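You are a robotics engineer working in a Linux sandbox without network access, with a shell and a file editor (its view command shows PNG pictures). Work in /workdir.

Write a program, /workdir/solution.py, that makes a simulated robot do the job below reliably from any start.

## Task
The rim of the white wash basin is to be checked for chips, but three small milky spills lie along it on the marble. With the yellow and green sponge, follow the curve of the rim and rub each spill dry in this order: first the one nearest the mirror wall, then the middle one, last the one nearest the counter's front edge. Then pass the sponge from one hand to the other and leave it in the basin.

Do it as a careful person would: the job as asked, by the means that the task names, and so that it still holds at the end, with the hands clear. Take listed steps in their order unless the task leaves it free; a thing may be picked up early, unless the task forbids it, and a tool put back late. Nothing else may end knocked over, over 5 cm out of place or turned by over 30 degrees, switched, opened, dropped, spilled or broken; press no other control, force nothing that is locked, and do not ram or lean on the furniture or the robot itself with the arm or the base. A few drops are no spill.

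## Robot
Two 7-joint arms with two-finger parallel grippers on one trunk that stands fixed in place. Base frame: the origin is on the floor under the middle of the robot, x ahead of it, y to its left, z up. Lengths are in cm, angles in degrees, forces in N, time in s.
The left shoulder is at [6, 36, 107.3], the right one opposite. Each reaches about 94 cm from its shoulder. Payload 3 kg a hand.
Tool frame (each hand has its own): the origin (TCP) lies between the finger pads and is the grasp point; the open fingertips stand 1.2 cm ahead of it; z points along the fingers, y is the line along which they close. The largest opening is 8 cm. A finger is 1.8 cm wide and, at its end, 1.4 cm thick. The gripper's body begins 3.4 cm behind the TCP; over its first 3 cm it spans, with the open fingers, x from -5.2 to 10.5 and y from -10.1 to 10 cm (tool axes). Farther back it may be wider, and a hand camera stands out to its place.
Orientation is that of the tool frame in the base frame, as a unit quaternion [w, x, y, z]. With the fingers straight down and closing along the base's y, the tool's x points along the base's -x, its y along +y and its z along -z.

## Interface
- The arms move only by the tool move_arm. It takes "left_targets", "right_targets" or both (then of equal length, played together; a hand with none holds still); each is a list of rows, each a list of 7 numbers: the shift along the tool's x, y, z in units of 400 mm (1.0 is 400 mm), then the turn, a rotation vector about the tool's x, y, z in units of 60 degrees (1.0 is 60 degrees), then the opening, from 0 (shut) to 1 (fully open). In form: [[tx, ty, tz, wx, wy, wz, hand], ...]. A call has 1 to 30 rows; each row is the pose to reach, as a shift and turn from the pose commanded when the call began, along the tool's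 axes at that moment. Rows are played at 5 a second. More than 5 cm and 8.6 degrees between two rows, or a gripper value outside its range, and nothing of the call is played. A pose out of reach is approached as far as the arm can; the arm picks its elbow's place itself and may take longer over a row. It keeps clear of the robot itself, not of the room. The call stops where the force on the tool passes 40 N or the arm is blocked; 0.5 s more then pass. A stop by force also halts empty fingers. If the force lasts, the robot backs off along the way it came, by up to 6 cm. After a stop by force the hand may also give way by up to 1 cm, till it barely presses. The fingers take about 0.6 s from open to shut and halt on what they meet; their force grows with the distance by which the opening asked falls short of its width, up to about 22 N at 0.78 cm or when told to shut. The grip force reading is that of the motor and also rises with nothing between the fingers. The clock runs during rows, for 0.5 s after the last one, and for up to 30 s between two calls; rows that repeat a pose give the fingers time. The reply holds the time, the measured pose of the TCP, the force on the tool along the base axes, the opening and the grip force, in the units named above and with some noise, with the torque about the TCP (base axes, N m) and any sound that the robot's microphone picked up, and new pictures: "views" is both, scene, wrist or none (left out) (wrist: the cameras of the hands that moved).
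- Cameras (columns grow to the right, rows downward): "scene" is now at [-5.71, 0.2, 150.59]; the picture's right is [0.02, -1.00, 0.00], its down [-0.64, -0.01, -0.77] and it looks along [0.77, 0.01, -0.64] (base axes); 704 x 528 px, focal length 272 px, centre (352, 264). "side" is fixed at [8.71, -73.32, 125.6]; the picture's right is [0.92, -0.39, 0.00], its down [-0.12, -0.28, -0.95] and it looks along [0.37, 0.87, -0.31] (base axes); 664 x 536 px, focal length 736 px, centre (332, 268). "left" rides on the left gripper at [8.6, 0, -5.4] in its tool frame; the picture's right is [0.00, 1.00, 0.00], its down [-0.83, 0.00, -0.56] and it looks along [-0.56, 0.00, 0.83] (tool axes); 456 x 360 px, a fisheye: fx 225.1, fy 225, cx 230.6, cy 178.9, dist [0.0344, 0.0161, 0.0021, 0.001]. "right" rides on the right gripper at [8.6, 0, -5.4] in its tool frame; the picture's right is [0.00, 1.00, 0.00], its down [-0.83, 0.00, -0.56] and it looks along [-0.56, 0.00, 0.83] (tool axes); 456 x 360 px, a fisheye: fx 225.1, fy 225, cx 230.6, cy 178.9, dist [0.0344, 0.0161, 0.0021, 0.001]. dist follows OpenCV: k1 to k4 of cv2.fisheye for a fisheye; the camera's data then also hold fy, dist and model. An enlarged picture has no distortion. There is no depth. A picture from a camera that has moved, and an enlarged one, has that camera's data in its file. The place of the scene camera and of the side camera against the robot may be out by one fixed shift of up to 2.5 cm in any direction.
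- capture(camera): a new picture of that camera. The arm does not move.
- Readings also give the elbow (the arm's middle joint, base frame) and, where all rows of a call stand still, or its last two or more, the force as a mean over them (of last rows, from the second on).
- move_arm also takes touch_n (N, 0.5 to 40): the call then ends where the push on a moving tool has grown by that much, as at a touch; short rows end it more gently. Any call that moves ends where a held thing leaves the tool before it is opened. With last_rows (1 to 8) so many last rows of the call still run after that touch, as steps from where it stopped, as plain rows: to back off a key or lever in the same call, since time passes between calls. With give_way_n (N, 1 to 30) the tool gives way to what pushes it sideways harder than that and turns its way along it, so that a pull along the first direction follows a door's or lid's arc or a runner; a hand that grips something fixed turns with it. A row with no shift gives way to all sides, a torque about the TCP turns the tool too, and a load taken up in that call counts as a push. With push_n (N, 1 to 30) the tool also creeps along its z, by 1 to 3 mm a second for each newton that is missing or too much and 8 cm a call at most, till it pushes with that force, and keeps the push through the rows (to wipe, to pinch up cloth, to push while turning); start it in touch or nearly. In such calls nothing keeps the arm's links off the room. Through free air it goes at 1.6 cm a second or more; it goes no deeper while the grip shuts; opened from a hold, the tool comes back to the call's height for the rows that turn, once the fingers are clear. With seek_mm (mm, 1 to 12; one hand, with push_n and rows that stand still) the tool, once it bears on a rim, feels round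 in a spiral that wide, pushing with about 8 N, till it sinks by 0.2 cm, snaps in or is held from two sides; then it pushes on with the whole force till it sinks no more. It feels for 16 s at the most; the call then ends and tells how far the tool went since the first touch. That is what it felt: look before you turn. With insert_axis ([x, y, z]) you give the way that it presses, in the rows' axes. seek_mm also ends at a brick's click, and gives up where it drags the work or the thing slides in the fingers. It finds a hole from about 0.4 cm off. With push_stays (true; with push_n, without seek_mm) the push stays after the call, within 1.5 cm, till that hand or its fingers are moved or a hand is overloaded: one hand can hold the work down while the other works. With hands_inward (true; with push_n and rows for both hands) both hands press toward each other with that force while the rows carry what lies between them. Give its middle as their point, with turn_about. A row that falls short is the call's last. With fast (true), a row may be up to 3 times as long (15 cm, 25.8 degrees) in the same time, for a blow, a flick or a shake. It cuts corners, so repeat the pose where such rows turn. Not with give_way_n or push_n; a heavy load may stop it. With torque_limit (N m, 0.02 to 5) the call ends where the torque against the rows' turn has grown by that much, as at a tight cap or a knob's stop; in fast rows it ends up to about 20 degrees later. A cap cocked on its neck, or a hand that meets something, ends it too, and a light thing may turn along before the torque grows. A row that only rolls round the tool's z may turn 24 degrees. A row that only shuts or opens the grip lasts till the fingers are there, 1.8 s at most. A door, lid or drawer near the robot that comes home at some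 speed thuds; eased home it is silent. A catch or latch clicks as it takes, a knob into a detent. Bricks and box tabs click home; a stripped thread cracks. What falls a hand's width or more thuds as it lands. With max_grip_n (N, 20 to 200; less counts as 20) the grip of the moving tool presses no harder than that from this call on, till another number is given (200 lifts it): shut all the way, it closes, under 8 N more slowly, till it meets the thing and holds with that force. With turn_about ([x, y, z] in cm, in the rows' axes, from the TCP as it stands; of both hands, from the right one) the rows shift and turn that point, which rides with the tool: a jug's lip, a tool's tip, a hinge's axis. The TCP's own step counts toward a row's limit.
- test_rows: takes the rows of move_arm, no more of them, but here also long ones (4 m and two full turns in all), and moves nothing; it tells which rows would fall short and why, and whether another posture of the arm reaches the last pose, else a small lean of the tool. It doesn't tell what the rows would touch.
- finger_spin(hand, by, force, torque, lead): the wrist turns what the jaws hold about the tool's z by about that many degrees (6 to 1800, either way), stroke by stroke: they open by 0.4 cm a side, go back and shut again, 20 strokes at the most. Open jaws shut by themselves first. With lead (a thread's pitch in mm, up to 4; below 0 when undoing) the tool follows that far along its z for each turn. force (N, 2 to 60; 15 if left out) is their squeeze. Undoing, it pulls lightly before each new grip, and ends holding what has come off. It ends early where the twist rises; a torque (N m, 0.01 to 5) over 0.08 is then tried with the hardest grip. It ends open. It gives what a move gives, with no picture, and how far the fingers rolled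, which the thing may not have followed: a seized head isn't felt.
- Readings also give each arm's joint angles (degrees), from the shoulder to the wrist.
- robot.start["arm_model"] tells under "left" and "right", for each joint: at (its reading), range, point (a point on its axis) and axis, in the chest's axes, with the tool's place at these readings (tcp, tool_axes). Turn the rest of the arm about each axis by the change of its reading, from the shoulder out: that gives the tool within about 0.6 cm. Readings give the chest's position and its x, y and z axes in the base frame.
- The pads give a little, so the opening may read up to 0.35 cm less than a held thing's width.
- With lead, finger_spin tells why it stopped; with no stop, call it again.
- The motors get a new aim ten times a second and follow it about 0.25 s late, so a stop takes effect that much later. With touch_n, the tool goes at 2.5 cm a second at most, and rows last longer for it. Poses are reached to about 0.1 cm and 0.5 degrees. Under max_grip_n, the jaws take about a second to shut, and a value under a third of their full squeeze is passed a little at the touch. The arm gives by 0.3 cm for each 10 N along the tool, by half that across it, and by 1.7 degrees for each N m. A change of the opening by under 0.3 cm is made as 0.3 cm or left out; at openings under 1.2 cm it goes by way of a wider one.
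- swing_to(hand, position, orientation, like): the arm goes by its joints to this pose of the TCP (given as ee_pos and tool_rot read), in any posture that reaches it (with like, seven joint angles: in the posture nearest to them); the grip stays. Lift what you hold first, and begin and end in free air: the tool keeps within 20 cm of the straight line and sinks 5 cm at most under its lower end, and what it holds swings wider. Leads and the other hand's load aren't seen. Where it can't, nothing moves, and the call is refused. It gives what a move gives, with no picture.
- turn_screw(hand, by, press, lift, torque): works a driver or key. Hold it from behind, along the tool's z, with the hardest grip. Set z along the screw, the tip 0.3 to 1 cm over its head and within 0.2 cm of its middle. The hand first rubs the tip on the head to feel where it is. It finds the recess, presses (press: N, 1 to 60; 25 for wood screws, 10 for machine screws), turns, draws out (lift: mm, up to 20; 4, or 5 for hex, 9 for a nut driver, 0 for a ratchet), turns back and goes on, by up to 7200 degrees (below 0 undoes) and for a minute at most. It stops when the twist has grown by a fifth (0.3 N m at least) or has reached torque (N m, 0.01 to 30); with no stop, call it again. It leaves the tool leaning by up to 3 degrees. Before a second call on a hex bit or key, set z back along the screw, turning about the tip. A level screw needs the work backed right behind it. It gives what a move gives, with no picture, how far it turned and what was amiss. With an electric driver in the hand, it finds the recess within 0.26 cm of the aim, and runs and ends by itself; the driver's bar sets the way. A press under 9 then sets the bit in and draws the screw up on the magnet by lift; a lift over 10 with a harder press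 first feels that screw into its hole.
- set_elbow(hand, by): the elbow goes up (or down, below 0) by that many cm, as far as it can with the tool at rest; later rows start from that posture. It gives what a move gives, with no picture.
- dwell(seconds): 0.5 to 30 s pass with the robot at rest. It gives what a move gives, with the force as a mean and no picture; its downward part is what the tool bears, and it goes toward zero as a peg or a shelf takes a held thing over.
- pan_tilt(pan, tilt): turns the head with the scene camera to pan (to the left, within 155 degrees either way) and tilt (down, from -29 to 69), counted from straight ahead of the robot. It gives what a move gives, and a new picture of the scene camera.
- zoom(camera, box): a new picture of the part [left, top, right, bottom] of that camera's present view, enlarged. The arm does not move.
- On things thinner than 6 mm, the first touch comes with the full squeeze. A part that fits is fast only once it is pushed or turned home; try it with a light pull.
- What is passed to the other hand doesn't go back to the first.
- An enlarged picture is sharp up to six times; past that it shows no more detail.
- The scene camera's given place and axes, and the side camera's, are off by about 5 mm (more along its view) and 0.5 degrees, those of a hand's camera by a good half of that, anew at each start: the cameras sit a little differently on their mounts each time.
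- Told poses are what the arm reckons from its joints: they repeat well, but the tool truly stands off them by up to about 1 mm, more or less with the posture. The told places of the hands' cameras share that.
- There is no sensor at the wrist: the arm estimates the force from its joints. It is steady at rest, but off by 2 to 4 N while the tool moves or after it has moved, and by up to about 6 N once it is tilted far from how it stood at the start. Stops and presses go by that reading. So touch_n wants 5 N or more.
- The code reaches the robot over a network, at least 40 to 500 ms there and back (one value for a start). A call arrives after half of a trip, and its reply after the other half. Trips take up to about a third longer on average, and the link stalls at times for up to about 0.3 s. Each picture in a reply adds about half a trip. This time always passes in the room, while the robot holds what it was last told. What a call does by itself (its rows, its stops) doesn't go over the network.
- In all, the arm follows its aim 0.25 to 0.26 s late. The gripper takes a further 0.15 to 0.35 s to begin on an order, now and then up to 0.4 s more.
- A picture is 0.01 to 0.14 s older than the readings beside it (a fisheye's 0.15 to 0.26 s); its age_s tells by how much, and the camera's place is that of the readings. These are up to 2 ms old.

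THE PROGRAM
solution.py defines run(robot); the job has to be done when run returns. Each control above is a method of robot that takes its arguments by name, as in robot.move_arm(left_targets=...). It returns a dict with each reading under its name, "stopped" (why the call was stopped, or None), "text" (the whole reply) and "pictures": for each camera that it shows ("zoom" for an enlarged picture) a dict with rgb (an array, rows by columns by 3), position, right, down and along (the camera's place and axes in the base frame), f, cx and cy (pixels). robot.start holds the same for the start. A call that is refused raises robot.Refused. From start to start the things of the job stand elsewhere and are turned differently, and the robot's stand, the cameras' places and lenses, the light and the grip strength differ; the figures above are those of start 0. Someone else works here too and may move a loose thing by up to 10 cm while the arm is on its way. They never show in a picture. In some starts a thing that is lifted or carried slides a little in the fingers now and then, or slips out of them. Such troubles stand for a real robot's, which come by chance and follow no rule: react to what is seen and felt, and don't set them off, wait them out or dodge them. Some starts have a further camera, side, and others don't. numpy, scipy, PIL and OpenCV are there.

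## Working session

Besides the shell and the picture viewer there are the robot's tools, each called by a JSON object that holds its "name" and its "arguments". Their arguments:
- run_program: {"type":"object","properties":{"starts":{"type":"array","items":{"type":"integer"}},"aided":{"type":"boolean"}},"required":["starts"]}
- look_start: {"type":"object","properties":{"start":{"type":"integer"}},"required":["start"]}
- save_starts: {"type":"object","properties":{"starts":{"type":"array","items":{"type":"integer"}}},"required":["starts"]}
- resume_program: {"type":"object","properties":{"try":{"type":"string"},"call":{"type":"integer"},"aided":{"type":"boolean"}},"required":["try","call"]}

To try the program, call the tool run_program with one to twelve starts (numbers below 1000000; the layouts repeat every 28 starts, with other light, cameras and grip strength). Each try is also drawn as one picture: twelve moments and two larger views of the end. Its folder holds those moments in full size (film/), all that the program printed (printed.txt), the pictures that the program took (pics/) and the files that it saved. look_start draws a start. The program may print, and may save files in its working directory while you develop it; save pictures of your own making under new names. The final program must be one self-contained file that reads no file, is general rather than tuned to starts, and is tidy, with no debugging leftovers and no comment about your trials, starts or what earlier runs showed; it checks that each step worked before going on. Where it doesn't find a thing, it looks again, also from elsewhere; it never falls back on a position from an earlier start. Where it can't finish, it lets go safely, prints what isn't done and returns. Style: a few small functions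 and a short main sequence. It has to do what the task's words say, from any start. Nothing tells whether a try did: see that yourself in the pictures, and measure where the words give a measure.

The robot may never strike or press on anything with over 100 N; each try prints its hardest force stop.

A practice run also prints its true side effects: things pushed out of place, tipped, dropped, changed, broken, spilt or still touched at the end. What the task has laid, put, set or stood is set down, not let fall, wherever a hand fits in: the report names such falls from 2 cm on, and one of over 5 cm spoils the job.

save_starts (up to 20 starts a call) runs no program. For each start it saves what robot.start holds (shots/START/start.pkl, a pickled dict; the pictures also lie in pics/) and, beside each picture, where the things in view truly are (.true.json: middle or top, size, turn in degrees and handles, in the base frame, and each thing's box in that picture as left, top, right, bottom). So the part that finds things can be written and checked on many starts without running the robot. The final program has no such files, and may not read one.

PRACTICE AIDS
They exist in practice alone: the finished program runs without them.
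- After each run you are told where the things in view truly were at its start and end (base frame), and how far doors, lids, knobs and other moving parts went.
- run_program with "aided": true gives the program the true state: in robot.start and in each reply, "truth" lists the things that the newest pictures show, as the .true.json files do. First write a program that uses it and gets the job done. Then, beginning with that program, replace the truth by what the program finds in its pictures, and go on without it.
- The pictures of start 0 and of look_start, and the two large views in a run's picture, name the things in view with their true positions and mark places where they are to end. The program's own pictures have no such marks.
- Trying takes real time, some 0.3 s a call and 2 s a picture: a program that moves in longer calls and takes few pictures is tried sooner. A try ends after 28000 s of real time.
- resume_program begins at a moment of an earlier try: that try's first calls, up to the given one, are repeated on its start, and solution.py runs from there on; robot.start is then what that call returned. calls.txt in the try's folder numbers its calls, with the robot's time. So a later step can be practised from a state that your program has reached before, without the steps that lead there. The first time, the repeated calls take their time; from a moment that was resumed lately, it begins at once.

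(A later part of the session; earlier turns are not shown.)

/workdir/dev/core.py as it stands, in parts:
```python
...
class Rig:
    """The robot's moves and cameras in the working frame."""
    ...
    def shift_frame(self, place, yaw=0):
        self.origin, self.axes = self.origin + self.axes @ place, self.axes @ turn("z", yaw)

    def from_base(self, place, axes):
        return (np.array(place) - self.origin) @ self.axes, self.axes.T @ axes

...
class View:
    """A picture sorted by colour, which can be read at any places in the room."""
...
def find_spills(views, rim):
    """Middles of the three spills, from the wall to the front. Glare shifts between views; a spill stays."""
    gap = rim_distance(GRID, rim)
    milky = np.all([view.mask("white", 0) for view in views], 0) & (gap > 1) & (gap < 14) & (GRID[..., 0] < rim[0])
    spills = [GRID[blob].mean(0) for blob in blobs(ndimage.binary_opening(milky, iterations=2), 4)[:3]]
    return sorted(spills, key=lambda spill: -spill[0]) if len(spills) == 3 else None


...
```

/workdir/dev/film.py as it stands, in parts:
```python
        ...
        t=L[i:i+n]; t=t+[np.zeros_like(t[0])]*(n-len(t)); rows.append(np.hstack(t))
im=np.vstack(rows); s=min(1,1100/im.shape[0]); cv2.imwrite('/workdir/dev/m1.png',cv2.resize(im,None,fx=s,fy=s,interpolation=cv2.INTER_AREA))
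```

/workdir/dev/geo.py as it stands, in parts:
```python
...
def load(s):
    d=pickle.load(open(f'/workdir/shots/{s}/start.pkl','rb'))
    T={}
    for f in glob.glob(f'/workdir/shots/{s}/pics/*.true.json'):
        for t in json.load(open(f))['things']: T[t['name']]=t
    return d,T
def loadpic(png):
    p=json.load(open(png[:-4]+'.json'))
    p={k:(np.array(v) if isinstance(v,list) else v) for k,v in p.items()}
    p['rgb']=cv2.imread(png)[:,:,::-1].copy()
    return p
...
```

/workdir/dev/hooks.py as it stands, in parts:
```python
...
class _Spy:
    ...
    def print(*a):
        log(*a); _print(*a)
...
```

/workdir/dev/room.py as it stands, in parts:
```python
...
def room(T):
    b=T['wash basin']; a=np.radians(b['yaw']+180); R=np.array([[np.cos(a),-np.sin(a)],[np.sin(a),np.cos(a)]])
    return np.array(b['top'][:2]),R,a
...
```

{"name": "run_program", "arguments": {"starts": [399574,74412,163314,801351,772960,133805,447239,172056,784613]}}

```text
start 399574: the program ran to its end; ended at 149 s after 86 calls; force stops 0; side effects: none; picture: runs/023_start399574/film.png
truly, at the start (base frame, cm): sponge middle [52.1, 23.8, 91.1]; wash basin top [56.5, -21.5, 73.8], turned 180.0 degrees; hair gel tube middle [76.2, 31.4, 101.5], turned -135.0 degrees; herb tonic bottle middle [80.7, 28.5, 97.9], turned -110.0 degrees; deodorant stick middle [76.4, 39.3, 98.5], turned -110.0 degrees; body foam can middle [81.3, 35.0, 100.3], turned -110.0 degrees; lace pattern basket middle [80.0, 39.2, 95.9], turned 173.0 degrees; mouthwash bottle middle [81.6, 42.5, 100.1], turned -100.0 degrees; dental floss card middle [77.0, 45.8, 96.8], turned -95.0 degrees; hair wax tin middle [85.4, 14.5, 92.3], turned -120.0 degrees; basin plug rod middle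 [80.4, -24.3, 95.8], slid to -0.0 (shut 0.0, open 2.0); ribbed rinse cup middle [84.4, 6.2, 95.8], turned 180.0 degrees; basin cold tap middle [79.7, -34.2, 95.9], turned to 0.0 degrees (shut 0.0, open 180.0); basin hot tap middle [80.5, -13.8, 95.9], turned to 0.0 degrees (shut 0.0, open 180.0); deodorant can middle [83.3, 49.1, 97.1], turned -100.0 degrees; basin plug middle [56.5, -21.5, 74.8], slid to 0.8 (shut 0.0, open 0.8)
truly, at the end (base frame, cm): sponge middle [55.9, -15.0, 75.4]; wash basin top [56.5, -21.5, 73.8], turned 180.0 degrees; hair gel tube middle [76.2, 31.4, 101.5], turned -135.0 degrees; deodorant stick middle [76.4, 39.3, 98.5], turned -110.0 degrees; body foam can middle [81.3, 35.0, 100.3], turned -110.0 degrees; herb tonic bottle middle [80.7, 28.5, 97.9], turned -110.0 degrees; mouthwash bottle middle [81.6, 42.5, 100.1], turned -100.0 degrees; dental floss card middle [77.0, 45.8, 96.8], turned -95.0 degrees; lace pattern basket middle [80.0, 39.2, 95.9], turned 173.0 degrees; door lever middle [27.6, 59.5, 110.0], turned to -0.0 degrees (shut 0.0, open 35.0); deodorant can middle [83.3, 49.1, 97.1], turned -100.0 degrees
truly, parts that move: basin plug rod slides from 0 (shut) to 20 (open) mm: -0 at the start, -0 to -0 on the way, -0 at the end; basin cold tap turns from 0 (shut) to 180 (open) degrees: 0 at the start, 0 to 0 on the way, 0 at the end; basin hot tap turns from 0 (shut) to 180 (open) degrees: 0 at the start, 0 to 0 on the way, 0 at the end; basin plug slides from 0 (shut) to 8 (open) mm: 8 at the start, 8 to 8 on the way, 8 at the end; door lever turns from 0 (shut) to 35 (open) degrees: -0 at the start, -0 to -0 on the way, -0 at the end; soap pump slides from 0 (shut) to 13 (open) mm: -0 at the start, -0 to -0 on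 the way, -0 at the end

start 74412: the program ran to its end; ended at 154 s after 88 calls; force stops 0; side effects: none; picture: runs/023_start74412/film.png
truly, at the start (base frame, cm): sponge middle [55.0, 20.9, 91.1]; wash basin top [56.5, -21.5, 73.8], turned 180.0 degrees; hair gel tube middle [76.2, 31.4, 101.5], turned -135.0 degrees; deodorant stick middle [76.4, 39.3, 98.5], turned -110.0 degrees; door lever middle [27.6, 59.5, 110.0], turned to -0.0 degrees (shut 0.0, open 35.0); basin hot tap middle [80.5, -13.8, 95.9], turned to 0.0 degrees (shut 0.0, open 180.0); herb tonic bottle middle [80.7, 28.5, 97.9], turned -110.0 degrees; body foam can middle [81.3, 35.0, 100.3], turned -110.0 degrees; basin plug rod middle [80.4, -24.3, 95.8], slid to -0.0 (shut 0.0, open 2.0); dental floss card middle [77.0, 45.8, 96.8], turned -95.0 degrees; lace pattern basket middle [80.0, 39.2, 95.9], turned 173.0 degrees; basin cold tap middle [79.7, -34.2, 95.9], turned to 0.0 degrees (shut 0.0, open 180.0); mouthwash bottle middle [81.6, 42.5, 100.1], turned -100.0 degrees; soap pump middle [82.5, -45.3, 110.3], slid to -0.0 (shut 0.0, open 1.3); basin plug middle [56.5, -21.5, 74.8], slid to 0.8 (shut 0.0, open 0.8)
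truly, at the end (base frame, cm): sponge middle [56.1, -15.0, 75.4]; wash basin top [56.5, -21.5, 73.8], turned 180.0 degrees; hair gel tube middle [76.2, 31.4, 101.5], turned -135.0 degrees; deodorant stick middle [76.4, 39.3, 98.5], turned -110.0 degrees; body foam can middle [81.3, 35.0, 100.3], turned -110.0 degrees; herb tonic bottle middle [80.7, 28.5, 97.9], turned -110.0 degrees; mouthwash bottle middle [81.6, 42.5, 100.1], turned -100.0 degrees; dental floss card middle [77.0, 45.8, 96.8], turned -95.0 degrees; lace pattern basket middle [80.0, 39.2, 95.9], turned 173.0 degrees; door lever middle [27.6, 59.5, 110.0], turned to -0.0 degrees (shut 0.0, open 35.0); deodorant can middle [83.3, 49.1, 97.1], turned -100.0 degrees
truly, parts that move: door lever turns from 0 (shut) to 35 (open) degrees: -0 at the start, -0 to -0 on the way, -0 at the end; basin hot tap turns from 0 (shut) to 180 (open) degrees: 0 at the start, 0 to 0 on the way, 0 at the end; basin plug rod slides from 0 (shut) to 20 (open) mm: -0 at the start, -0 to -0 on the way, -0 at the end; basin cold tap turns from 0 (shut) to 180 (open) degrees: 0 at the start, 0 to 0 on the way, 0 at the end; soap pump slides from 0 (shut) to 13 (open) mm: -0 at the start, -0 to -0 on the way, -0 at the end; basin plug slides from 0 (shut) to 8 (open) mm: 8 at the start, 8 to 8 on the way, 8 at the end

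start 163314: the program ran to its end; ended at 163 s after 89 calls; force stops 0; side effects: none; picture: runs/023_start163314/film.png
truly, at the start (base frame, cm): sponge middle [51.0, 22.8, 91.1]; wash basin top [56.5, -26.5, 73.8], turned 180.0 degrees; hair gel tube middle [76.2, 26.4, 101.5], turned -135.0 degrees; deodorant stick middle [76.4, 34.3, 98.5], turned -110.0 degrees; herb tonic bottle middle [80.7, 23.5, 97.9], turned -110.0 degrees; body foam can middle [81.3, 30.0, 100.3], turned -110.0 degrees; lace pattern basket middle [80.0, 34.2, 95.9], turned 173.0 degrees; mouthwash bottle middle [81.6, 37.5, 100.1], turned -100.0 degrees; basin plug rod middle [80.4, -29.3, 95.8], slid to -0.0 (shut 0.0, open 2.0); basin hot tap middle [80.5, -18.8, 95.9], turned to 0.0 degrees (shut 0.0, open 180.0); dental floss card middle [77.0, 40.8, 96.8], turned -95.0 degrees; basin cold tap middle [79.7, -39.2, 95.9], turned to 0.0 degrees (shut 0.0, open 180.0); hair wax tin middle [85.4, 9.5, 92.3], turned -120.0 degrees; ribbed rinse cup middle [84.4, 1.2, 95.8], turned 180.0 degrees; basin plug middle [56.5, -26.5, 74.8], slid to 0.8 (shut 0.0, open 0.8); deodorant can middle [83.3, 44.1, 97.1], turned -100.0 degrees
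truly, at the end (base frame, cm): sponge middle [56.4, -19.9, 75.4]; wash basin top [56.5, -26.5, 73.8], turned 180.0 degrees; hair gel tube middle [76.2, 26.4, 101.5], turned -135.0 degrees; deodorant stick middle [76.4, 34.3, 98.5], turned -110.0 degrees; body foam can middle [81.3, 30.0, 100.3], turned -110.0 degrees; herb tonic bottle middle [80.7, 23.5, 97.9], turned -110.0 degrees; mouthwash bottle middle [81.6, 37.5, 100.1], turned -100.0 degrees; dental floss card middle [77.0, 40.8, 96.8], turned -95.0 degrees; lace pattern basket middle [80.0, 34.2, 95.9], turned 173.0 degrees; door lever middle [27.6, 54.5, 110.0], turned to -0.0 degrees (shut 0.0, open 35.0); deodorant can middle [83.3, 44.1, 97.1], turned -100.0 degrees
truly, parts that move: basin plug rod slides from 0 (shut) to 20 (open) mm: -0 at the start, -0 to -0 on the way, -0 at the end; basin hot tap turns from 0 (shut) to 180 (open) degrees: 0 at the start, 0 to 0 on the way, 0 at the end; basin cold tap turns from 0 (shut) to 180 (open) degrees: 0 at the start, 0 to 0 on the way, 0 at the end; basin plug slides from 0 (shut) to 8 (open) mm: 8 at the start, 8 to 8 on the way, 8 at the end; door lever turns from 0 (shut) to 35 (open) degrees: -0 at the start, -0 to -0 on the way, -0 at the end; soap pump slides from 0 (shut) to 13 (open) mm: -0 at the start, -0 to -0 on the way, -0 at the end

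start 801351: the program ran to its end; ended at 152 s after 91 calls; force stops 0; side effects: none; picture: runs/023_start801351/film.png
truly, at the start (base frame, cm): sponge middle [52.5, 22.8, 91.1]; wash basin top [56.5, -21.5, 73.8], turned 180.0 degrees; hair gel tube middle [76.2, 31.4, 101.5], turned -135.0 degrees; herb tonic bottle middle [80.7, 28.5, 97.9], turned -110.0 degrees; basin hot tap middle [80.5, -13.8, 95.9], turned to 0.0 degrees (shut 0.0, open 180.0); basin plug rod middle [80.4, -24.3, 95.8], slid to -0.0 (shut 0.0, open 2.0); deodorant stick middle [76.4, 39.3, 98.5], turned -110.0 degrees; body foam can middle [81.3, 35.0, 100.3], turned -110.0 degrees; basin plug middle [56.5, -21.5, 74.8], slid to 0.8 (shut 0.0, open 0.8); basin cold tap middle [79.7, -34.2, 95.9], turned to 0.0 degrees (shut 0.0, open 180.0); ribbed rinse cup middle [84.4, 6.2, 95.8], turned 180.0 degrees; lace pattern basket middle [80.0, 39.2, 95.9], turned 173.0 degrees; mouthwash bottle middle [81.6, 42.5, 100.1], turned -100.0 degrees; hair wax tin middle [85.4, 14.5, 92.3], turned -120.0 degrees; dental floss card middle [77.0, 45.8, 96.8], turned -95.0 degrees; green basin cloth middle [85.8, -21.7, 90.5], its own corners [[86.1, -14.8, 89.6], [85.9, -28.1, 89.6], [83.0, -28.9, 91.2], [82.3, -15.6, 91.0]], 34% lying open
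truly, at the end (base frame, cm): sponge middle [56.3, -14.9, 75.4]; wash basin top [56.5, -21.5, 73.8], turned 180.0 degrees; hair gel tube middle [76.2, 31.4, 101.5], turned -135.0 degrees; deodorant stick middle [76.4, 39.3, 98.5], turned -110.0 degrees; body foam can middle [81.3, 35.0, 100.3], turned -110.0 degrees; herb tonic bottle middle [80.7, 28.5, 97.9], turned -110.0 degrees; mouthwash bottle middle [81.6, 42.5, 100.1], turned -100.0 degrees; dental floss card middle [77.0, 45.8, 96.8], turned -95.0 degrees; lace pattern basket middle [80.0, 39.2, 95.9], turned 173.0 degrees; door lever middle [27.6, 59.5, 110.0], turned to -0.0 degrees (shut 0.0, open 35.0); deodorant can middle [83.3, 49.1, 97.1], turned -100.0 degrees
truly, parts that move: basin hot tap turns from 0 (shut) to 180 (open) degrees: 0 at the start, 0 to 0 on the way, 0 at the end; basin plug rod slides from 0 (shut) to 20 (open) mm: -0 at the start, -0 to -0 on the way, -0 at the end; basin plug slides from 0 (shut) to 8 (open) mm: 8 at the start, 8 to 8 on the way, 8 at the end; basin cold tap turns from 0 (shut) to 180 (open) degrees: 0 at the start, 0 to 0 on the way, 0 at the end; door lever turns from 0 (shut) to 35 (open) degrees: -0 at the start, -0 to -0 on the way, -0 at the end; soap pump slides from 0 (shut) to 13 (open) mm: -0 at the start, -0 to -0 on the way, -0 at the end; washing machine power key slides from 0 (shut) to 4 (open) mm: -0 at the start, -0 to -0 on the way, -0 at the end; washing machine soap drawer slides from 0 (shut) to 150 (open) mm: 0 at the start, 0 to 0 on the way, 0 at the end

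start 772960: the program ran to its end; ended at 170 s after 86 calls; force stops 0; side effects: none; picture: runs/023_start772960/film.png
truly, at the start (base frame, cm): sponge middle [58.1, 13.1, 91.1]; wash basin top [61.5, -26.5, 73.8], turned 180.0 degrees; hair gel tube middle [81.2, 26.4, 101.5], turned -135.0 degrees; herb tonic bottle middle [85.7, 23.5, 97.9], turned -110.0 degrees; deodorant stick middle [81.4, 34.3, 98.5], turned -110.0 degrees; body foam can middle [86.3, 30.0, 100.3], turned -110.0 degrees; lace pattern basket middle [85.0, 34.2, 95.9], turned 173.0 degrees; lamp lead middle [89.2, 35.0, 138.1]; mouthwash bottle middle [86.6, 37.5, 100.1], turned -100.0 degrees; basin plug middle [61.5, -26.5, 74.8], slid to 0.8 (shut 0.0, open 0.8); basin plug rod middle [85.4, -29.3, 95.8], slid to -0.0 (shut 0.0, open 2.0); basin hot tap middle [85.5, -18.8, 95.9], turned to 0.0 degrees (shut 0.0, open 180.0); dental floss card middle [82.0, 40.8, 96.8], turned -95.0 degrees; ribbed rinse cup middle [89.4, 1.2, 95.8], turned 180.0 degrees; hair wax tin middle [90.4, 9.5, 92.3], turned -120.0 degrees; basin cold tap middle [84.7, -39.2, 95.9], turned to 0.0 degrees (shut 0.0, open 180.0)
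truly, at the end (base frame, cm): sponge middle [61.5, -20.1, 75.4]; wash basin top [61.5, -26.5, 73.8], turned 180.0 degrees; hair gel tube middle [81.2, 26.4, 101.5], turned -135.0 degrees; deodorant stick middle [81.4, 34.3, 98.5], turned -110.0 degrees; body foam can middle [86.3, 30.0, 100.3], turned -110.0 degrees; herb tonic bottle middle [85.7, 23.5, 97.9], turned -110.0 degrees; mouthwash bottle middle [86.6, 37.5, 100.1], turned -100.0 degrees; dental floss card middle [82.0, 40.8, 96.8], turned -95.0 degrees; lace pattern basket middle [85.0, 34.2, 95.9], turned 173.0 degrees; door lever middle [32.6, 54.5, 110.0], turned to -0.0 degrees (shut 0.0, open 35.0); deodorant can middle [88.3, 44.1, 97.1], turned -100.0 degrees
truly, parts that move: basin plug slides from 0 (shut) to 8 (open) mm: 8 at the start, 8 to 8 on the way, 8 at the end; basin plug rod slides from 0 (shut) to 20 (open) mm: -0 at the start, -0 to -0 on the way, -0 at the end; basin hot tap turns from 0 (shut) to 180 (open) degrees: 0 at the start, 0 to 0 on the way, 0 at the end; basin cold tap turns from 0 (shut) to 180 (open) degrees: 0 at the start, 0 to 0 on the way, 0 at the end; door lever turns from 0 (shut) to 35 (open) degrees: -0 at the start, -0 to -0 on the way, -0 at the end; washing machine power key slides from 0 (shut) to 4 (open) mm: -0 at the start, -0 to -0 on the way, -0 at the end

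start 133805: the program ran to its end; ended at 161 s after 86 calls; force stops 0; side effects: none; picture: runs/023_start133805/film.png
truly, at the start (base frame, cm): sponge middle [57.3, 17.8, 91.1]; wash basin top [56.5, -26.5, 73.8], turned -180.0 degrees; hair gel tube middle [76.2, 26.4, 101.5], turned -135.0 degrees; herb tonic bottle middle [80.7, 23.5, 97.9], turned -110.0 degrees; body foam can middle [81.3, 30.0, 100.3], turned -110.0 degrees; deodorant stick middle [76.4, 34.3, 98.5], turned -110.0 degrees; mouthwash bottle middle [81.6, 37.5, 100.1], turned -100.0 degrees; lace pattern basket middle [80.0, 34.2, 95.9], turned 173.0 degrees; dental floss card middle [76.9, 40.8, 96.8], turned -95.0 degrees; ribbed rinse cup middle [84.4, 1.2, 95.8], turned -180.0 degrees; hair wax tin middle [85.4, 9.5, 92.3], turned -120.0 degrees; deodorant can middle [83.2, 44.2, 97.1], turned -100.0 degrees; basin plug rod middle [80.4, -29.3, 95.8], slid to -0.0 (shut 0.0, open 2.0); basin hot tap middle [80.5, -18.8, 95.9], turned to 0.0 degrees (shut 0.0, open 180.0); basin cold tap middle [79.7, -39.2, 95.9], turned to 0.0 degrees (shut 0.0, open 180.0); soap pump middle [82.5, -50.2, 110.3], slid to -0.0 (shut 0.0, open 1.3)
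truly, at the end (base frame, cm): sponge middle [56.2, -20.6, 75.4]; wash basin top [56.5, -26.5, 73.8], turned -180.0 degrees; hair gel tube middle [76.2, 26.4, 101.5], turned -135.0 degrees; deodorant stick middle [76.4, 34.3, 98.5], turned -110.0 degrees; body foam can middle [81.3, 30.0, 100.3], turned -110.0 degrees; herb tonic bottle middle [80.7, 23.5, 97.9], turned -110.0 degrees; mouthwash bottle middle [81.6, 37.5, 100.1], turned -100.0 degrees; lace pattern basket middle [80.0, 34.2, 95.9], turned 173.0 degrees; dental floss card middle [76.9, 40.8, 96.8], turned -95.0 degrees; door lever middle [27.6, 54.5, 110.0], turned to -0.0 degrees (shut 0.0, open 35.0); deodorant can middle [83.2, 44.2, 97.1], turned -100.0 degrees
truly, parts that move: basin plug rod slides from 0 (shut) to 20 (open) mm: -0 at the start, -0 to -0 on the way, -0 at the end; basin hot tap turns from 0 (shut) to 180 (open) degrees: 0 at the start, 0 to 0 on the way, 0 at the end; basin cold tap turns from 0 (shut) to 180 (open) degrees: 0 at the start, 0 to 0 on the way, 0 at the end; soap pump slides from 0 (shut) to 13 (open) mm: -0 at the start, -0 to -0 on the way, -0 at the end; basin plug slides from 0 (shut) to 8 (open) mm: 8 at the start, 8 to 8 on the way, 8 at the end; door lever turns from 0 (shut) to 35 (open) degrees: -0 at the start, -0 to -0 on the way, -0 at the end

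start 447239: the program ran to its end; ended at 150 s after 86 calls; force stops 0; side effects: none; picture: runs/023_start447239/film.png
truly, at the start (base frame, cm): sponge middle [51.7, 18.8, 91.1]; wash basin top [56.5, -26.5, 73.8], turned 180.0 degrees; hair gel tube middle [76.2, 26.4, 101.5], turned -135.0 degrees; deodorant stick middle [76.4, 34.3, 98.5], turned -110.0 degrees; body foam can middle [81.3, 30.0, 100.3], turned -110.0 degrees; herb tonic bottle middle [80.7, 23.5, 97.9], turned -110.0 degrees; mouthwash bottle middle [81.6, 37.5, 100.1], turned -100.0 degrees; lace pattern basket middle [80.0, 34.2, 95.9], turned 173.0 degrees; dental floss card middle [77.0, 40.8, 96.8], turned -95.0 degrees; lamp lead middle [84.2, 35.0, 138.1]; deodorant can middle [83.3, 44.1, 97.1], turned -100.0 degrees; basin hot tap middle [80.5, -18.8, 95.9], turned to 0.0 degrees (shut 0.0, open 180.0); door lever middle [27.6, 54.5, 110.0], turned to -0.0 degrees (shut 0.0, open 35.0); basin plug rod middle [80.4, -29.3, 95.8], slid to -0.0 (shut 0.0, open 2.0); hair wax tin middle [85.4, 9.5, 92.3], turned -120.0 degrees; basin plug middle [56.5, -26.5, 74.8], slid to 0.8 (shut 0.0, open 0.8)
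truly, at the end (base frame, cm): sponge middle [56.2, -20.6, 75.4]; wash basin top [56.5, -26.5, 73.8], turned 180.0 degrees; hair gel tube middle [76.2, 26.4, 101.5], turned -135.0 degrees; deodorant stick middle [76.4, 34.3, 98.5], turned -110.0 degrees; body foam can middle [81.3, 30.0, 100.3], turned -110.0 degrees; herb tonic bottle middle [80.7, 23.5, 97.9], turned -110.0 degrees; mouthwash bottle middle [81.6, 37.5, 100.1], turned -100.0 degrees; lace pattern basket middle [80.0, 34.2, 95.9], turned 173.0 degrees; dental floss card middle [77.0, 40.8, 96.8], turned -95.0 degrees; door lever middle [27.6, 54.5, 110.0], turned to -0.0 degrees (shut 0.0, open 35.0); deodorant can middle [83.3, 44.1, 97.1], turned -100.0 degrees; lamp lead middle [83.8, 31.9, 154.4]
truly, parts that move: basin hot tap turns from 0 (shut) to 180 (open) degrees: 0 at the start, 0 to 0 on the way, 0 at the end; door lever turns from 0 (shut) to 35 (open) degrees: -0 at the start, -0 to -0 on the way, -0 at the end; basin plug rod slides from 0 (shut) to 20 (open) mm: -0 at the start, -0 to -0 on the way, -0 at the end; basin plug slides from 0 (shut) to 8 (open) mm: 8 at the start, 8 to 8 on the way, 8 at the end; basin cold tap turns from 0 (shut) to 180 (open) degrees: 0 at the start, 0 to 0 on the way, 0 at the end

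start 172056: the program ran to its end; ended at 153 s after 86 calls; force stops 0; side effects: none; picture: runs/023_start172056/film.png
truly, at the start (base frame, cm): sponge middle [52.9, 21.7, 91.1]; wash basin top [61.5, -21.5, 73.8], turned 180.0 degrees; hair gel tube middle [81.2, 31.4, 101.5], turned -135.0 degrees; deodorant stick middle [81.4, 39.3, 98.5], turned -110.0 degrees; body foam can middle [86.3, 35.0, 100.3], turned -110.0 degrees; herb tonic bottle middle [85.7, 28.5, 97.9], turned -110.0 degrees; mouthwash bottle middle [86.6, 42.5, 100.1], turned -100.0 degrees; dental floss card middle [82.0, 45.8, 96.8], turned -95.0 degrees; lace pattern basket middle [85.0, 39.2, 95.9], turned 173.0 degrees; door lever middle [32.6, 59.5, 110.0], turned to -0.0 degrees (shut 0.0, open 35.0); basin hot tap middle [85.5, -13.8, 95.9], turned to 0.0 degrees (shut 0.0, open 180.0); deodorant can middle [88.3, 49.1, 97.1], turned -100.0 degrees; basin plug rod middle [85.4, -24.3, 95.8], slid to -0.0 (shut 0.0, open 2.0); basin cold tap middle [84.7, -34.2, 95.9], turned to 0.0 degrees (shut 0.0, open 180.0); soap pump middle [87.5, -45.3, 110.3], slid to -0.0 (shut 0.0, open 1.3)
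truly, at the end (base frame, cm): sponge middle [61.1, -15.4, 75.4]; wash basin top [61.5, -21.5, 73.8], turned 180.0 degrees; hair gel tube middle [81.2, 31.4, 101.5], turned -135.0 degrees; deodorant stick middle [81.4, 39.3, 98.5], turned -110.0 degrees; body foam can middle [86.3, 35.0, 100.3], turned -110.0 degrees; herb tonic bottle middle [85.7, 28.5, 97.9], turned -110.0 degrees; mouthwash bottle middle [86.6, 42.5, 100.1], turned -100.0 degrees; dental floss card middle [82.0, 45.8, 96.8], turned -95.0 degrees; lace pattern basket middle [85.0, 39.2, 95.9], turned 173.0 degrees; door lever middle [32.6, 59.5, 110.0], turned to -0.0 degrees (shut 0.0, open 35.0); deodorant can middle [88.3, 49.1, 97.1], turned -100.0 degrees
truly, parts that move: door lever turns from 0 (shut) to 35 (open) degrees: -0 at the start, -0 to -0 on the way, -0 at the end; basin hot tap turns from 0 (shut) to 180 (open) degrees: 0 at the start, 0 to 0 on the way, 0 at the end; basin plug rod slides from 0 (shut) to 20 (open) mm: -0 at the start, -0 to -0 on the way, -0 at the end; basin cold tap turns from 0 (shut) to 180 (open) degrees: 0 at the start, 0 to 0 on the way, 0 at the end; soap pump slides from 0 (shut) to 13 (open) mm: -0 at the start, -0 to -0 on the way, -0 at the end; basin plug slides from 0 (shut) to 8 (open) mm: 8 at the start, 8 to 8 on the way, 8 at the end

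start 784613: the program ran to its end; ended at 186 s after 86 calls; force stops 0; side effects: none; picture: runs/023_start784613/film.png
truly, at the start (base frame, cm): sponge middle [54.7, 21.2, 91.1]; wash basin top [56.5, -26.5, 73.8], turned 180.0 degrees; hair gel tube middle [76.2, 26.4, 101.5], turned -135.0 degrees; deodorant stick middle [76.4, 34.3, 98.5], turned -110.0 degrees; body foam can middle [81.3, 30.0, 100.3], turned -110.0 degrees; herb tonic bottle middle [80.7, 23.5, 97.9], turned -110.0 degrees; mouthwash bottle middle [81.6, 37.5, 100.1], turned -100.0 degrees; lace pattern basket middle [80.0, 34.2, 95.9], turned 173.0 degrees; dental floss card middle [77.0, 40.8, 96.8], turned -95.0 degrees; basin hot tap middle [80.5, -18.8, 95.9], turned to 0.0 degrees (shut 0.0, open 180.0); basin plug rod middle [80.4, -29.3, 95.8], slid to -0.0 (shut 0.0, open 2.0); deodorant can middle [83.3, 44.1, 97.1], turned -100.0 degrees; basin cold tap middle [79.7, -39.2, 95.9], turned to 0.0 degrees (shut 0.0, open 180.0); lamp lead middle [84.2, 35.0, 138.1]; hair wax tin middle [85.4, 9.5, 92.3], turned -120.0 degrees; basin plug middle [56.5, -26.5, 74.8], slid to 0.8 (shut 0.0, open 0.8)
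truly, at the end (base frame, cm): sponge middle [56.2, -20.3, 75.4]; wash basin top [56.5, -26.5, 73.8], turned 180.0 degrees; hair gel tube middle [76.2, 26.4, 101.5], turned -135.0 degrees; deodorant stick middle [76.4, 34.3, 98.5], turned -110.0 degrees; body foam can middle [81.3, 30.0, 100.3], turned -110.0 degrees; herb tonic bottle middle [80.7, 23.5, 97.9], turned -110.0 degrees; mouthwash bottle middle [81.6, 37.5, 100.1], turned -100.0 degrees; dental floss card middle [77.0, 40.8, 96.8], turned -95.0 degrees; lace pattern basket middle [80.0, 34.2, 95.9], turned 173.0 degrees; door lever middle [27.6, 54.5, 110.0], turned to -0.0 degrees (shut 0.0, open 35.0); deodorant can middle [83.3, 44.1, 97.1], turned -100.0 degrees
truly, parts that move: basin hot tap turns from 0 (shut) to 180 (open) degrees: 0 at the start, 0 to 0 on the way, 0 at the end; basin plug rod slides from 0 (shut) to 20 (open) mm: -0 at the start, -0 to -0 on the way, -0 at the end; basin cold tap turns from 0 (shut) to 180 (open) degrees: 0 at the start, 0 to 0 on the way, 0 at the end; basin plug slides from 0 (shut) to 8 (open) mm: 8 at the start, 8 to 8 on the way, 8 at the end; door lever turns from 0 (shut) to 35 (open) degrees: -0 at the start, -0 to -0 on the way, -0 at the end; soap pump slides from 0 (shut) to 13 (open) mm: -0 at the start, -0 to -0 on the way, -0 at the end
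```

```bash
cd /workdir && echo "printed:"; cat runs/019*/printed.txt runs/02[23]*/printed.txt | head; python - <<'EOF'
import glob,cv2,numpy as np
T=[]
for d in sorted(glob.glob('runs/02[23]*')):
    f=sorted(glob.glob(d+'/film/*.png'))[-1]; im=cv2.imread(f); h,w=im.shape[:2]
    im=cv2.resize(im[int(h*.2):int(h*.75),int(w*.2):int(w*.75)],(320,240)); cv2.putText(im,d.split('start')[1],(5,230),0,.6,(0,255,0),2); T.append(im)
T+=[np.zeros_like(T[0])]*2
cv2.imwrite('dev/m1.png',np.vstack([np.hstack(T[i:i+5]) for i in range(0,20,5)]))
EOF
cat > dev/order.py <<'EOF'
"""for each try: milky area at each spill in every close look, in time order, and the picture taken just before the pass"""
import sys,glob; sys.path.insert(0,'/workdir/dev')
import geo, core; from core import *; from room import room
from multiprocessing import Pool
class Fake: pass
def one(d):
    s=int(d.split('start')[1])%28; _,T=geo.load(s); o,R,a=room(T)
    r=Fake(); r.start={'pictures':{'left':geo.loadpic(d+'/pics/000_left.png')}}
    rig=Rig(r); rig.shift_frame([*o,89.5],np.degrees(a))
    V=[View(rig,geo.loadpic(f),'left') for f in sorted(glob.glob(d+'/pics/*_left.png'))]
    sp=find_spills([V[3],V[4]],np.array([16.7,21.5])) or find_spills([V[4],V[5]],np.array([16.7,21.5]))
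    seq=''
    for v in V:
        c=rig.from_base(v.picture['position'],np.eye(3))[0]
        if 15.5<c[2]<17.0 and v.picture['along'][2]<-0.7: seq+='BMF'[np.argmin([np.linalg.norm(c[:2]-x+[2.6,0]) for x in sp])]
    moves=sum('move_arm' in l for l in open(d+'/calls.txt'))
    return f"{d.split('start')[1]}:{seq}/{moves}"
if __name__=='__main__':
    with Pool(4) as p: print(' '.join(p.map(one,sorted(glob.glob('/workdir/runs/019*')+glob.glob('/workdir/runs/02[23]*')))))
EOF
python dev/order.py
```

```text
printed:
3001:MBMF/53 3002:BMF/63 3004:MBMF/64 3006:MBMF/65 3011:MBMF/61 3013:BMF/53 3018:BMF/56 3022:MBMF/61 3023:BBMF/53 3028:BMF/61 112040:BMF/53 138523:MBMF/52 178313:BMF/53 282409:BMF/55 599816:BMF/53 676631:MBMF/55 730102:BMF/53 936753:MBMF/54 94195:MBMF/53 133805:BBMF/53 163314:BMF/56 172056:MBMF/53 399574:MBMF/53 447239:MBMF/53 74412:MBMF/55 772960:BMF/53 784613:MBMF/53 801351:BMF/58
```

View /workdir/dev/m1.png

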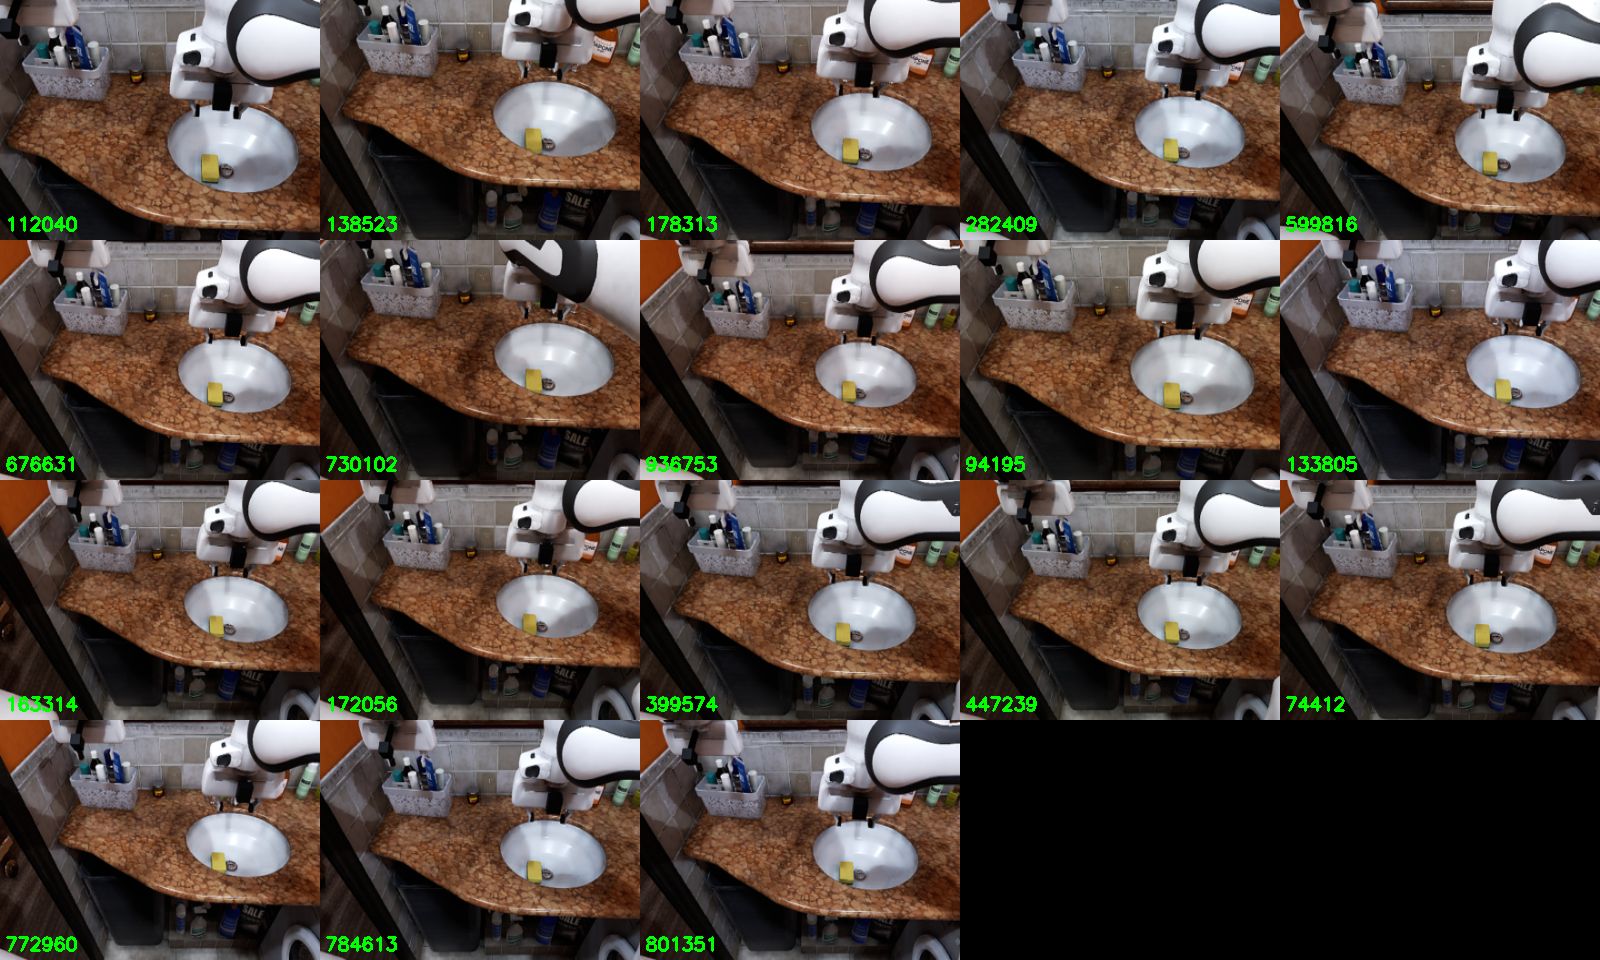

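```bash
cd /workdir && sed -i "s/ and v.picture\['along'\]\[2\]<-0.7:/ and c[1]<34 and v.picture['along'][2]<-0.7:/" dev/order.py && python dev/order.py && python - <<'EOF'
import glob,numpy as np
for s in (399574,801351,163314,3018,282409,676631,74412,936753):
    d=glob.glob(f'runs/0[12]*_start{s}')[0]
    L=[l.split() for l in open(d+'/calls.txt') if l[0].isdigit()]
    t=np.array([0]+[float(l[1]) for l in L]); out=''
    for l,dt in list(zip(L,np.diff(t)))[26:]:
        out+={'move_arm':f'{dt:.1f} ','dwell':'','capture':'| ','swing_to':'S ','set_elbow':'E '}.get(l[3],l[3]+' ')
    print(s,out)
EOF
```

```text
3001:BMF/53 3002:BMF/63 3004:BMF/64 3006:BMF/65 3011:BMF/61 3013:BMF/53 3018:BMF/56 3022:BMF/61 3023:BMF/53 3028:BMF/61 112040:BMF/53 138523:BMF/52 178313:BMF/53 282409:BMF/55 599816:BMF/53 676631:BMF/55 730102:BMF/53 936753:BMF/54 94195:BMF/53 133805:BMF/53 163314:BMF/56 172056:BMF/53 399574:BMF/53 447239:BMF/53 74412:BMF/55 772960:BMF/53 784613:BMF/53 801351:BMF/58
399574 | 1.4 6.6 3.0 0.8 3.1 | 0.9 1.4 2.2 1.9 6.6 1.2 1.1 1.2 | 1.5 2.1 2.6 6.7 1.0 1.0 1.2 | 1.5 2.2 2.6 6.6 1.6 1.1 1.2 | 1.5 E 4.5 6.6 1.4 | 2.1 2.0 1.8 1.7 1.6 S 6.6 0.8 3.0 3.4 1.2 2.0 1.0 1.8 | 2.5 
801351 | 1.3 6.6 3.6 0.8 2.3 1.2 1.2 | 0.8 1.2 3.0 1.9 6.6 1.2 1.1 1.2 | 1.5 1.9 2.5 6.6 1.0 1.0 1.1 | 1.4 2.0 2.5 6.6 1.6 1.1 1.1 | 1.5 E 4.4 6.6 1.4 | 2.2 1.6 0.7 1.2 1.5 1.6 1.6 S 6.6 0.7 2.8 3.4 1.0 1.1 2.6 1.0 1.8 | 2.5 
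163314 | 1.5 6.7 4.7 0.9 1.5 0.9 2.1 | 1.0 1.7 2.1 2.1 6.7 1.3 1.1 2.0 | 1.6 2.2 2.9 6.7 1.1 1.2 1.3 | 1.7 2.3 2.6 6.7 1.7 1.2 1.3 | 1.7 E 4.5 6.7 1.5 | 2.4 1.3 1.3 1.9 1.5 1.7 S 6.7 0.9 2.9 3.5 1.1 2.1 1.1 2.1 | 2.6 
3018 | 1.3 6.7 4.3 0.8 2.7 1.7 | 0.8 1.8 2.4 2.2 6.6 1.2 1.0 1.5 | 1.7 2.2 2.6 6.6 1.0 1.1 1.2 | 1.5 2.0 2.6 6.6 1.6 1.1 1.2 | 1.5 E 4.4 6.6 1.6 | 2.1 1.5 1.3 1.2 1.8 1.4 1.6 S 6.6 0.8 2.9 3.3 1.2 1.6 1.0 1.8 | 2.5 
282409 | 1.5 6.7 4.2 0.9 1.9 1.9 1.4 | 1.9 1.6 2.3 2.1 6.7 1.3 1.2 1.4 | 1.8 2.1 2.9 6.7 1.1 1.2 1.3 | 1.7 2.3 2.7 6.7 1.7 1.2 1.4 | 1.7 E 4.6 6.7 1.5 | 2.3 2.1 1.9 1.5 1.7 S 6.8 0.9 2.9 3.5 1.2 1.8 1.1 2.0 | 2.7 
676631 | 1.4 6.7 3.7 0.8 1.6 1.3 | 0.9 1.4 1.9 2.2 6.7 1.2 1.2 1.4 | 1.7 2.2 2.6 6.7 1.0 1.1 1.2 | 1.5 2.1 2.7 6.6 1.6 1.1 1.3 | 1.6 E 4.5 7.4 1.4 | 2.3 1.8 1.2 1.8 1.5 1.6 S 6.7 0.8 2.8 3.5 1.2 1.9 1.1 1.8 | 3.4 
74412 | 1.3 6.7 3.3 0.8 1.6 1.0 1.3 | 0.9 1.2 3.0 2.0 6.6 1.2 1.1 1.2 | 1.7 2.1 2.6 6.6 1.1 1.1 1.2 | 1.6 2.1 2.6 6.6 1.7 1.0 1.3 | 1.5 E 4.4 6.6 1.5 | 2.3 1.8 1.8 1.7 1.6 S 6.6 0.8 2.9 3.4 1.1 1.6 1.1 1.9 | 2.8 
936753 | 1.4 6.6 2.7 0.8 2.0 | 0.8 1.4 2.2 1.9 6.6 1.2 1.1 1.2 | 1.5 2.0 2.8 6.6 1.0 1.1 1.2 | 1.5 2.1 2.6 6.6 1.6 1.0 1.3 | 1.5 E 4.5 6.5 1.5 | 2.1 1.5 1.7 1.8 1.6 1.6 S 6.6 0.8 2.8 3.4 1.1 1.6 1.0 1.8 | 2.7 
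```

```bash
cd /workdir && cmp solution.py runs/023_start784613/solution.py && cmp solution.py runs/019_start3001/solution.py && echo "final file is the tested one"; grep -nE "print\(|open\(|truth|np\.(load|save)|#" solution.py; grep -nE "^(import|from) " solution.py; tail -15 solution.py
```

```text
final file is the tested one
537:        print(f"Not done: {', '.join(undone)} ({trouble})")
6:import re
7:from collections import namedtuple
8:from contextlib import suppress
10:import cv2
11:import numpy as np
12:from scipy import ndimage
13:from scipy.spatial.transform import Rotation

def run(robot):
    rig = Rig(robot)
    undone = ["the back spill", "the middle spill", "the front spill", "the pass", "the sponge in the basin"]
    try:
        rim, spills = survey(rig)
        for previous, spill in zip([spills[0], *spills], spills):
            with_sponge(rig, "left", wipe, previous, spill, rim)
            undone.pop(0)
        with_sponge(rig, "left", pass_over)
        undone.pop(0)
        with_sponge(rig, "right", put_in_basin)
    except (Trouble, robot.Refused) as trouble:
        let_go(rig)
        print(f"Not done: {', '.join(undone)} ({trouble})")
```

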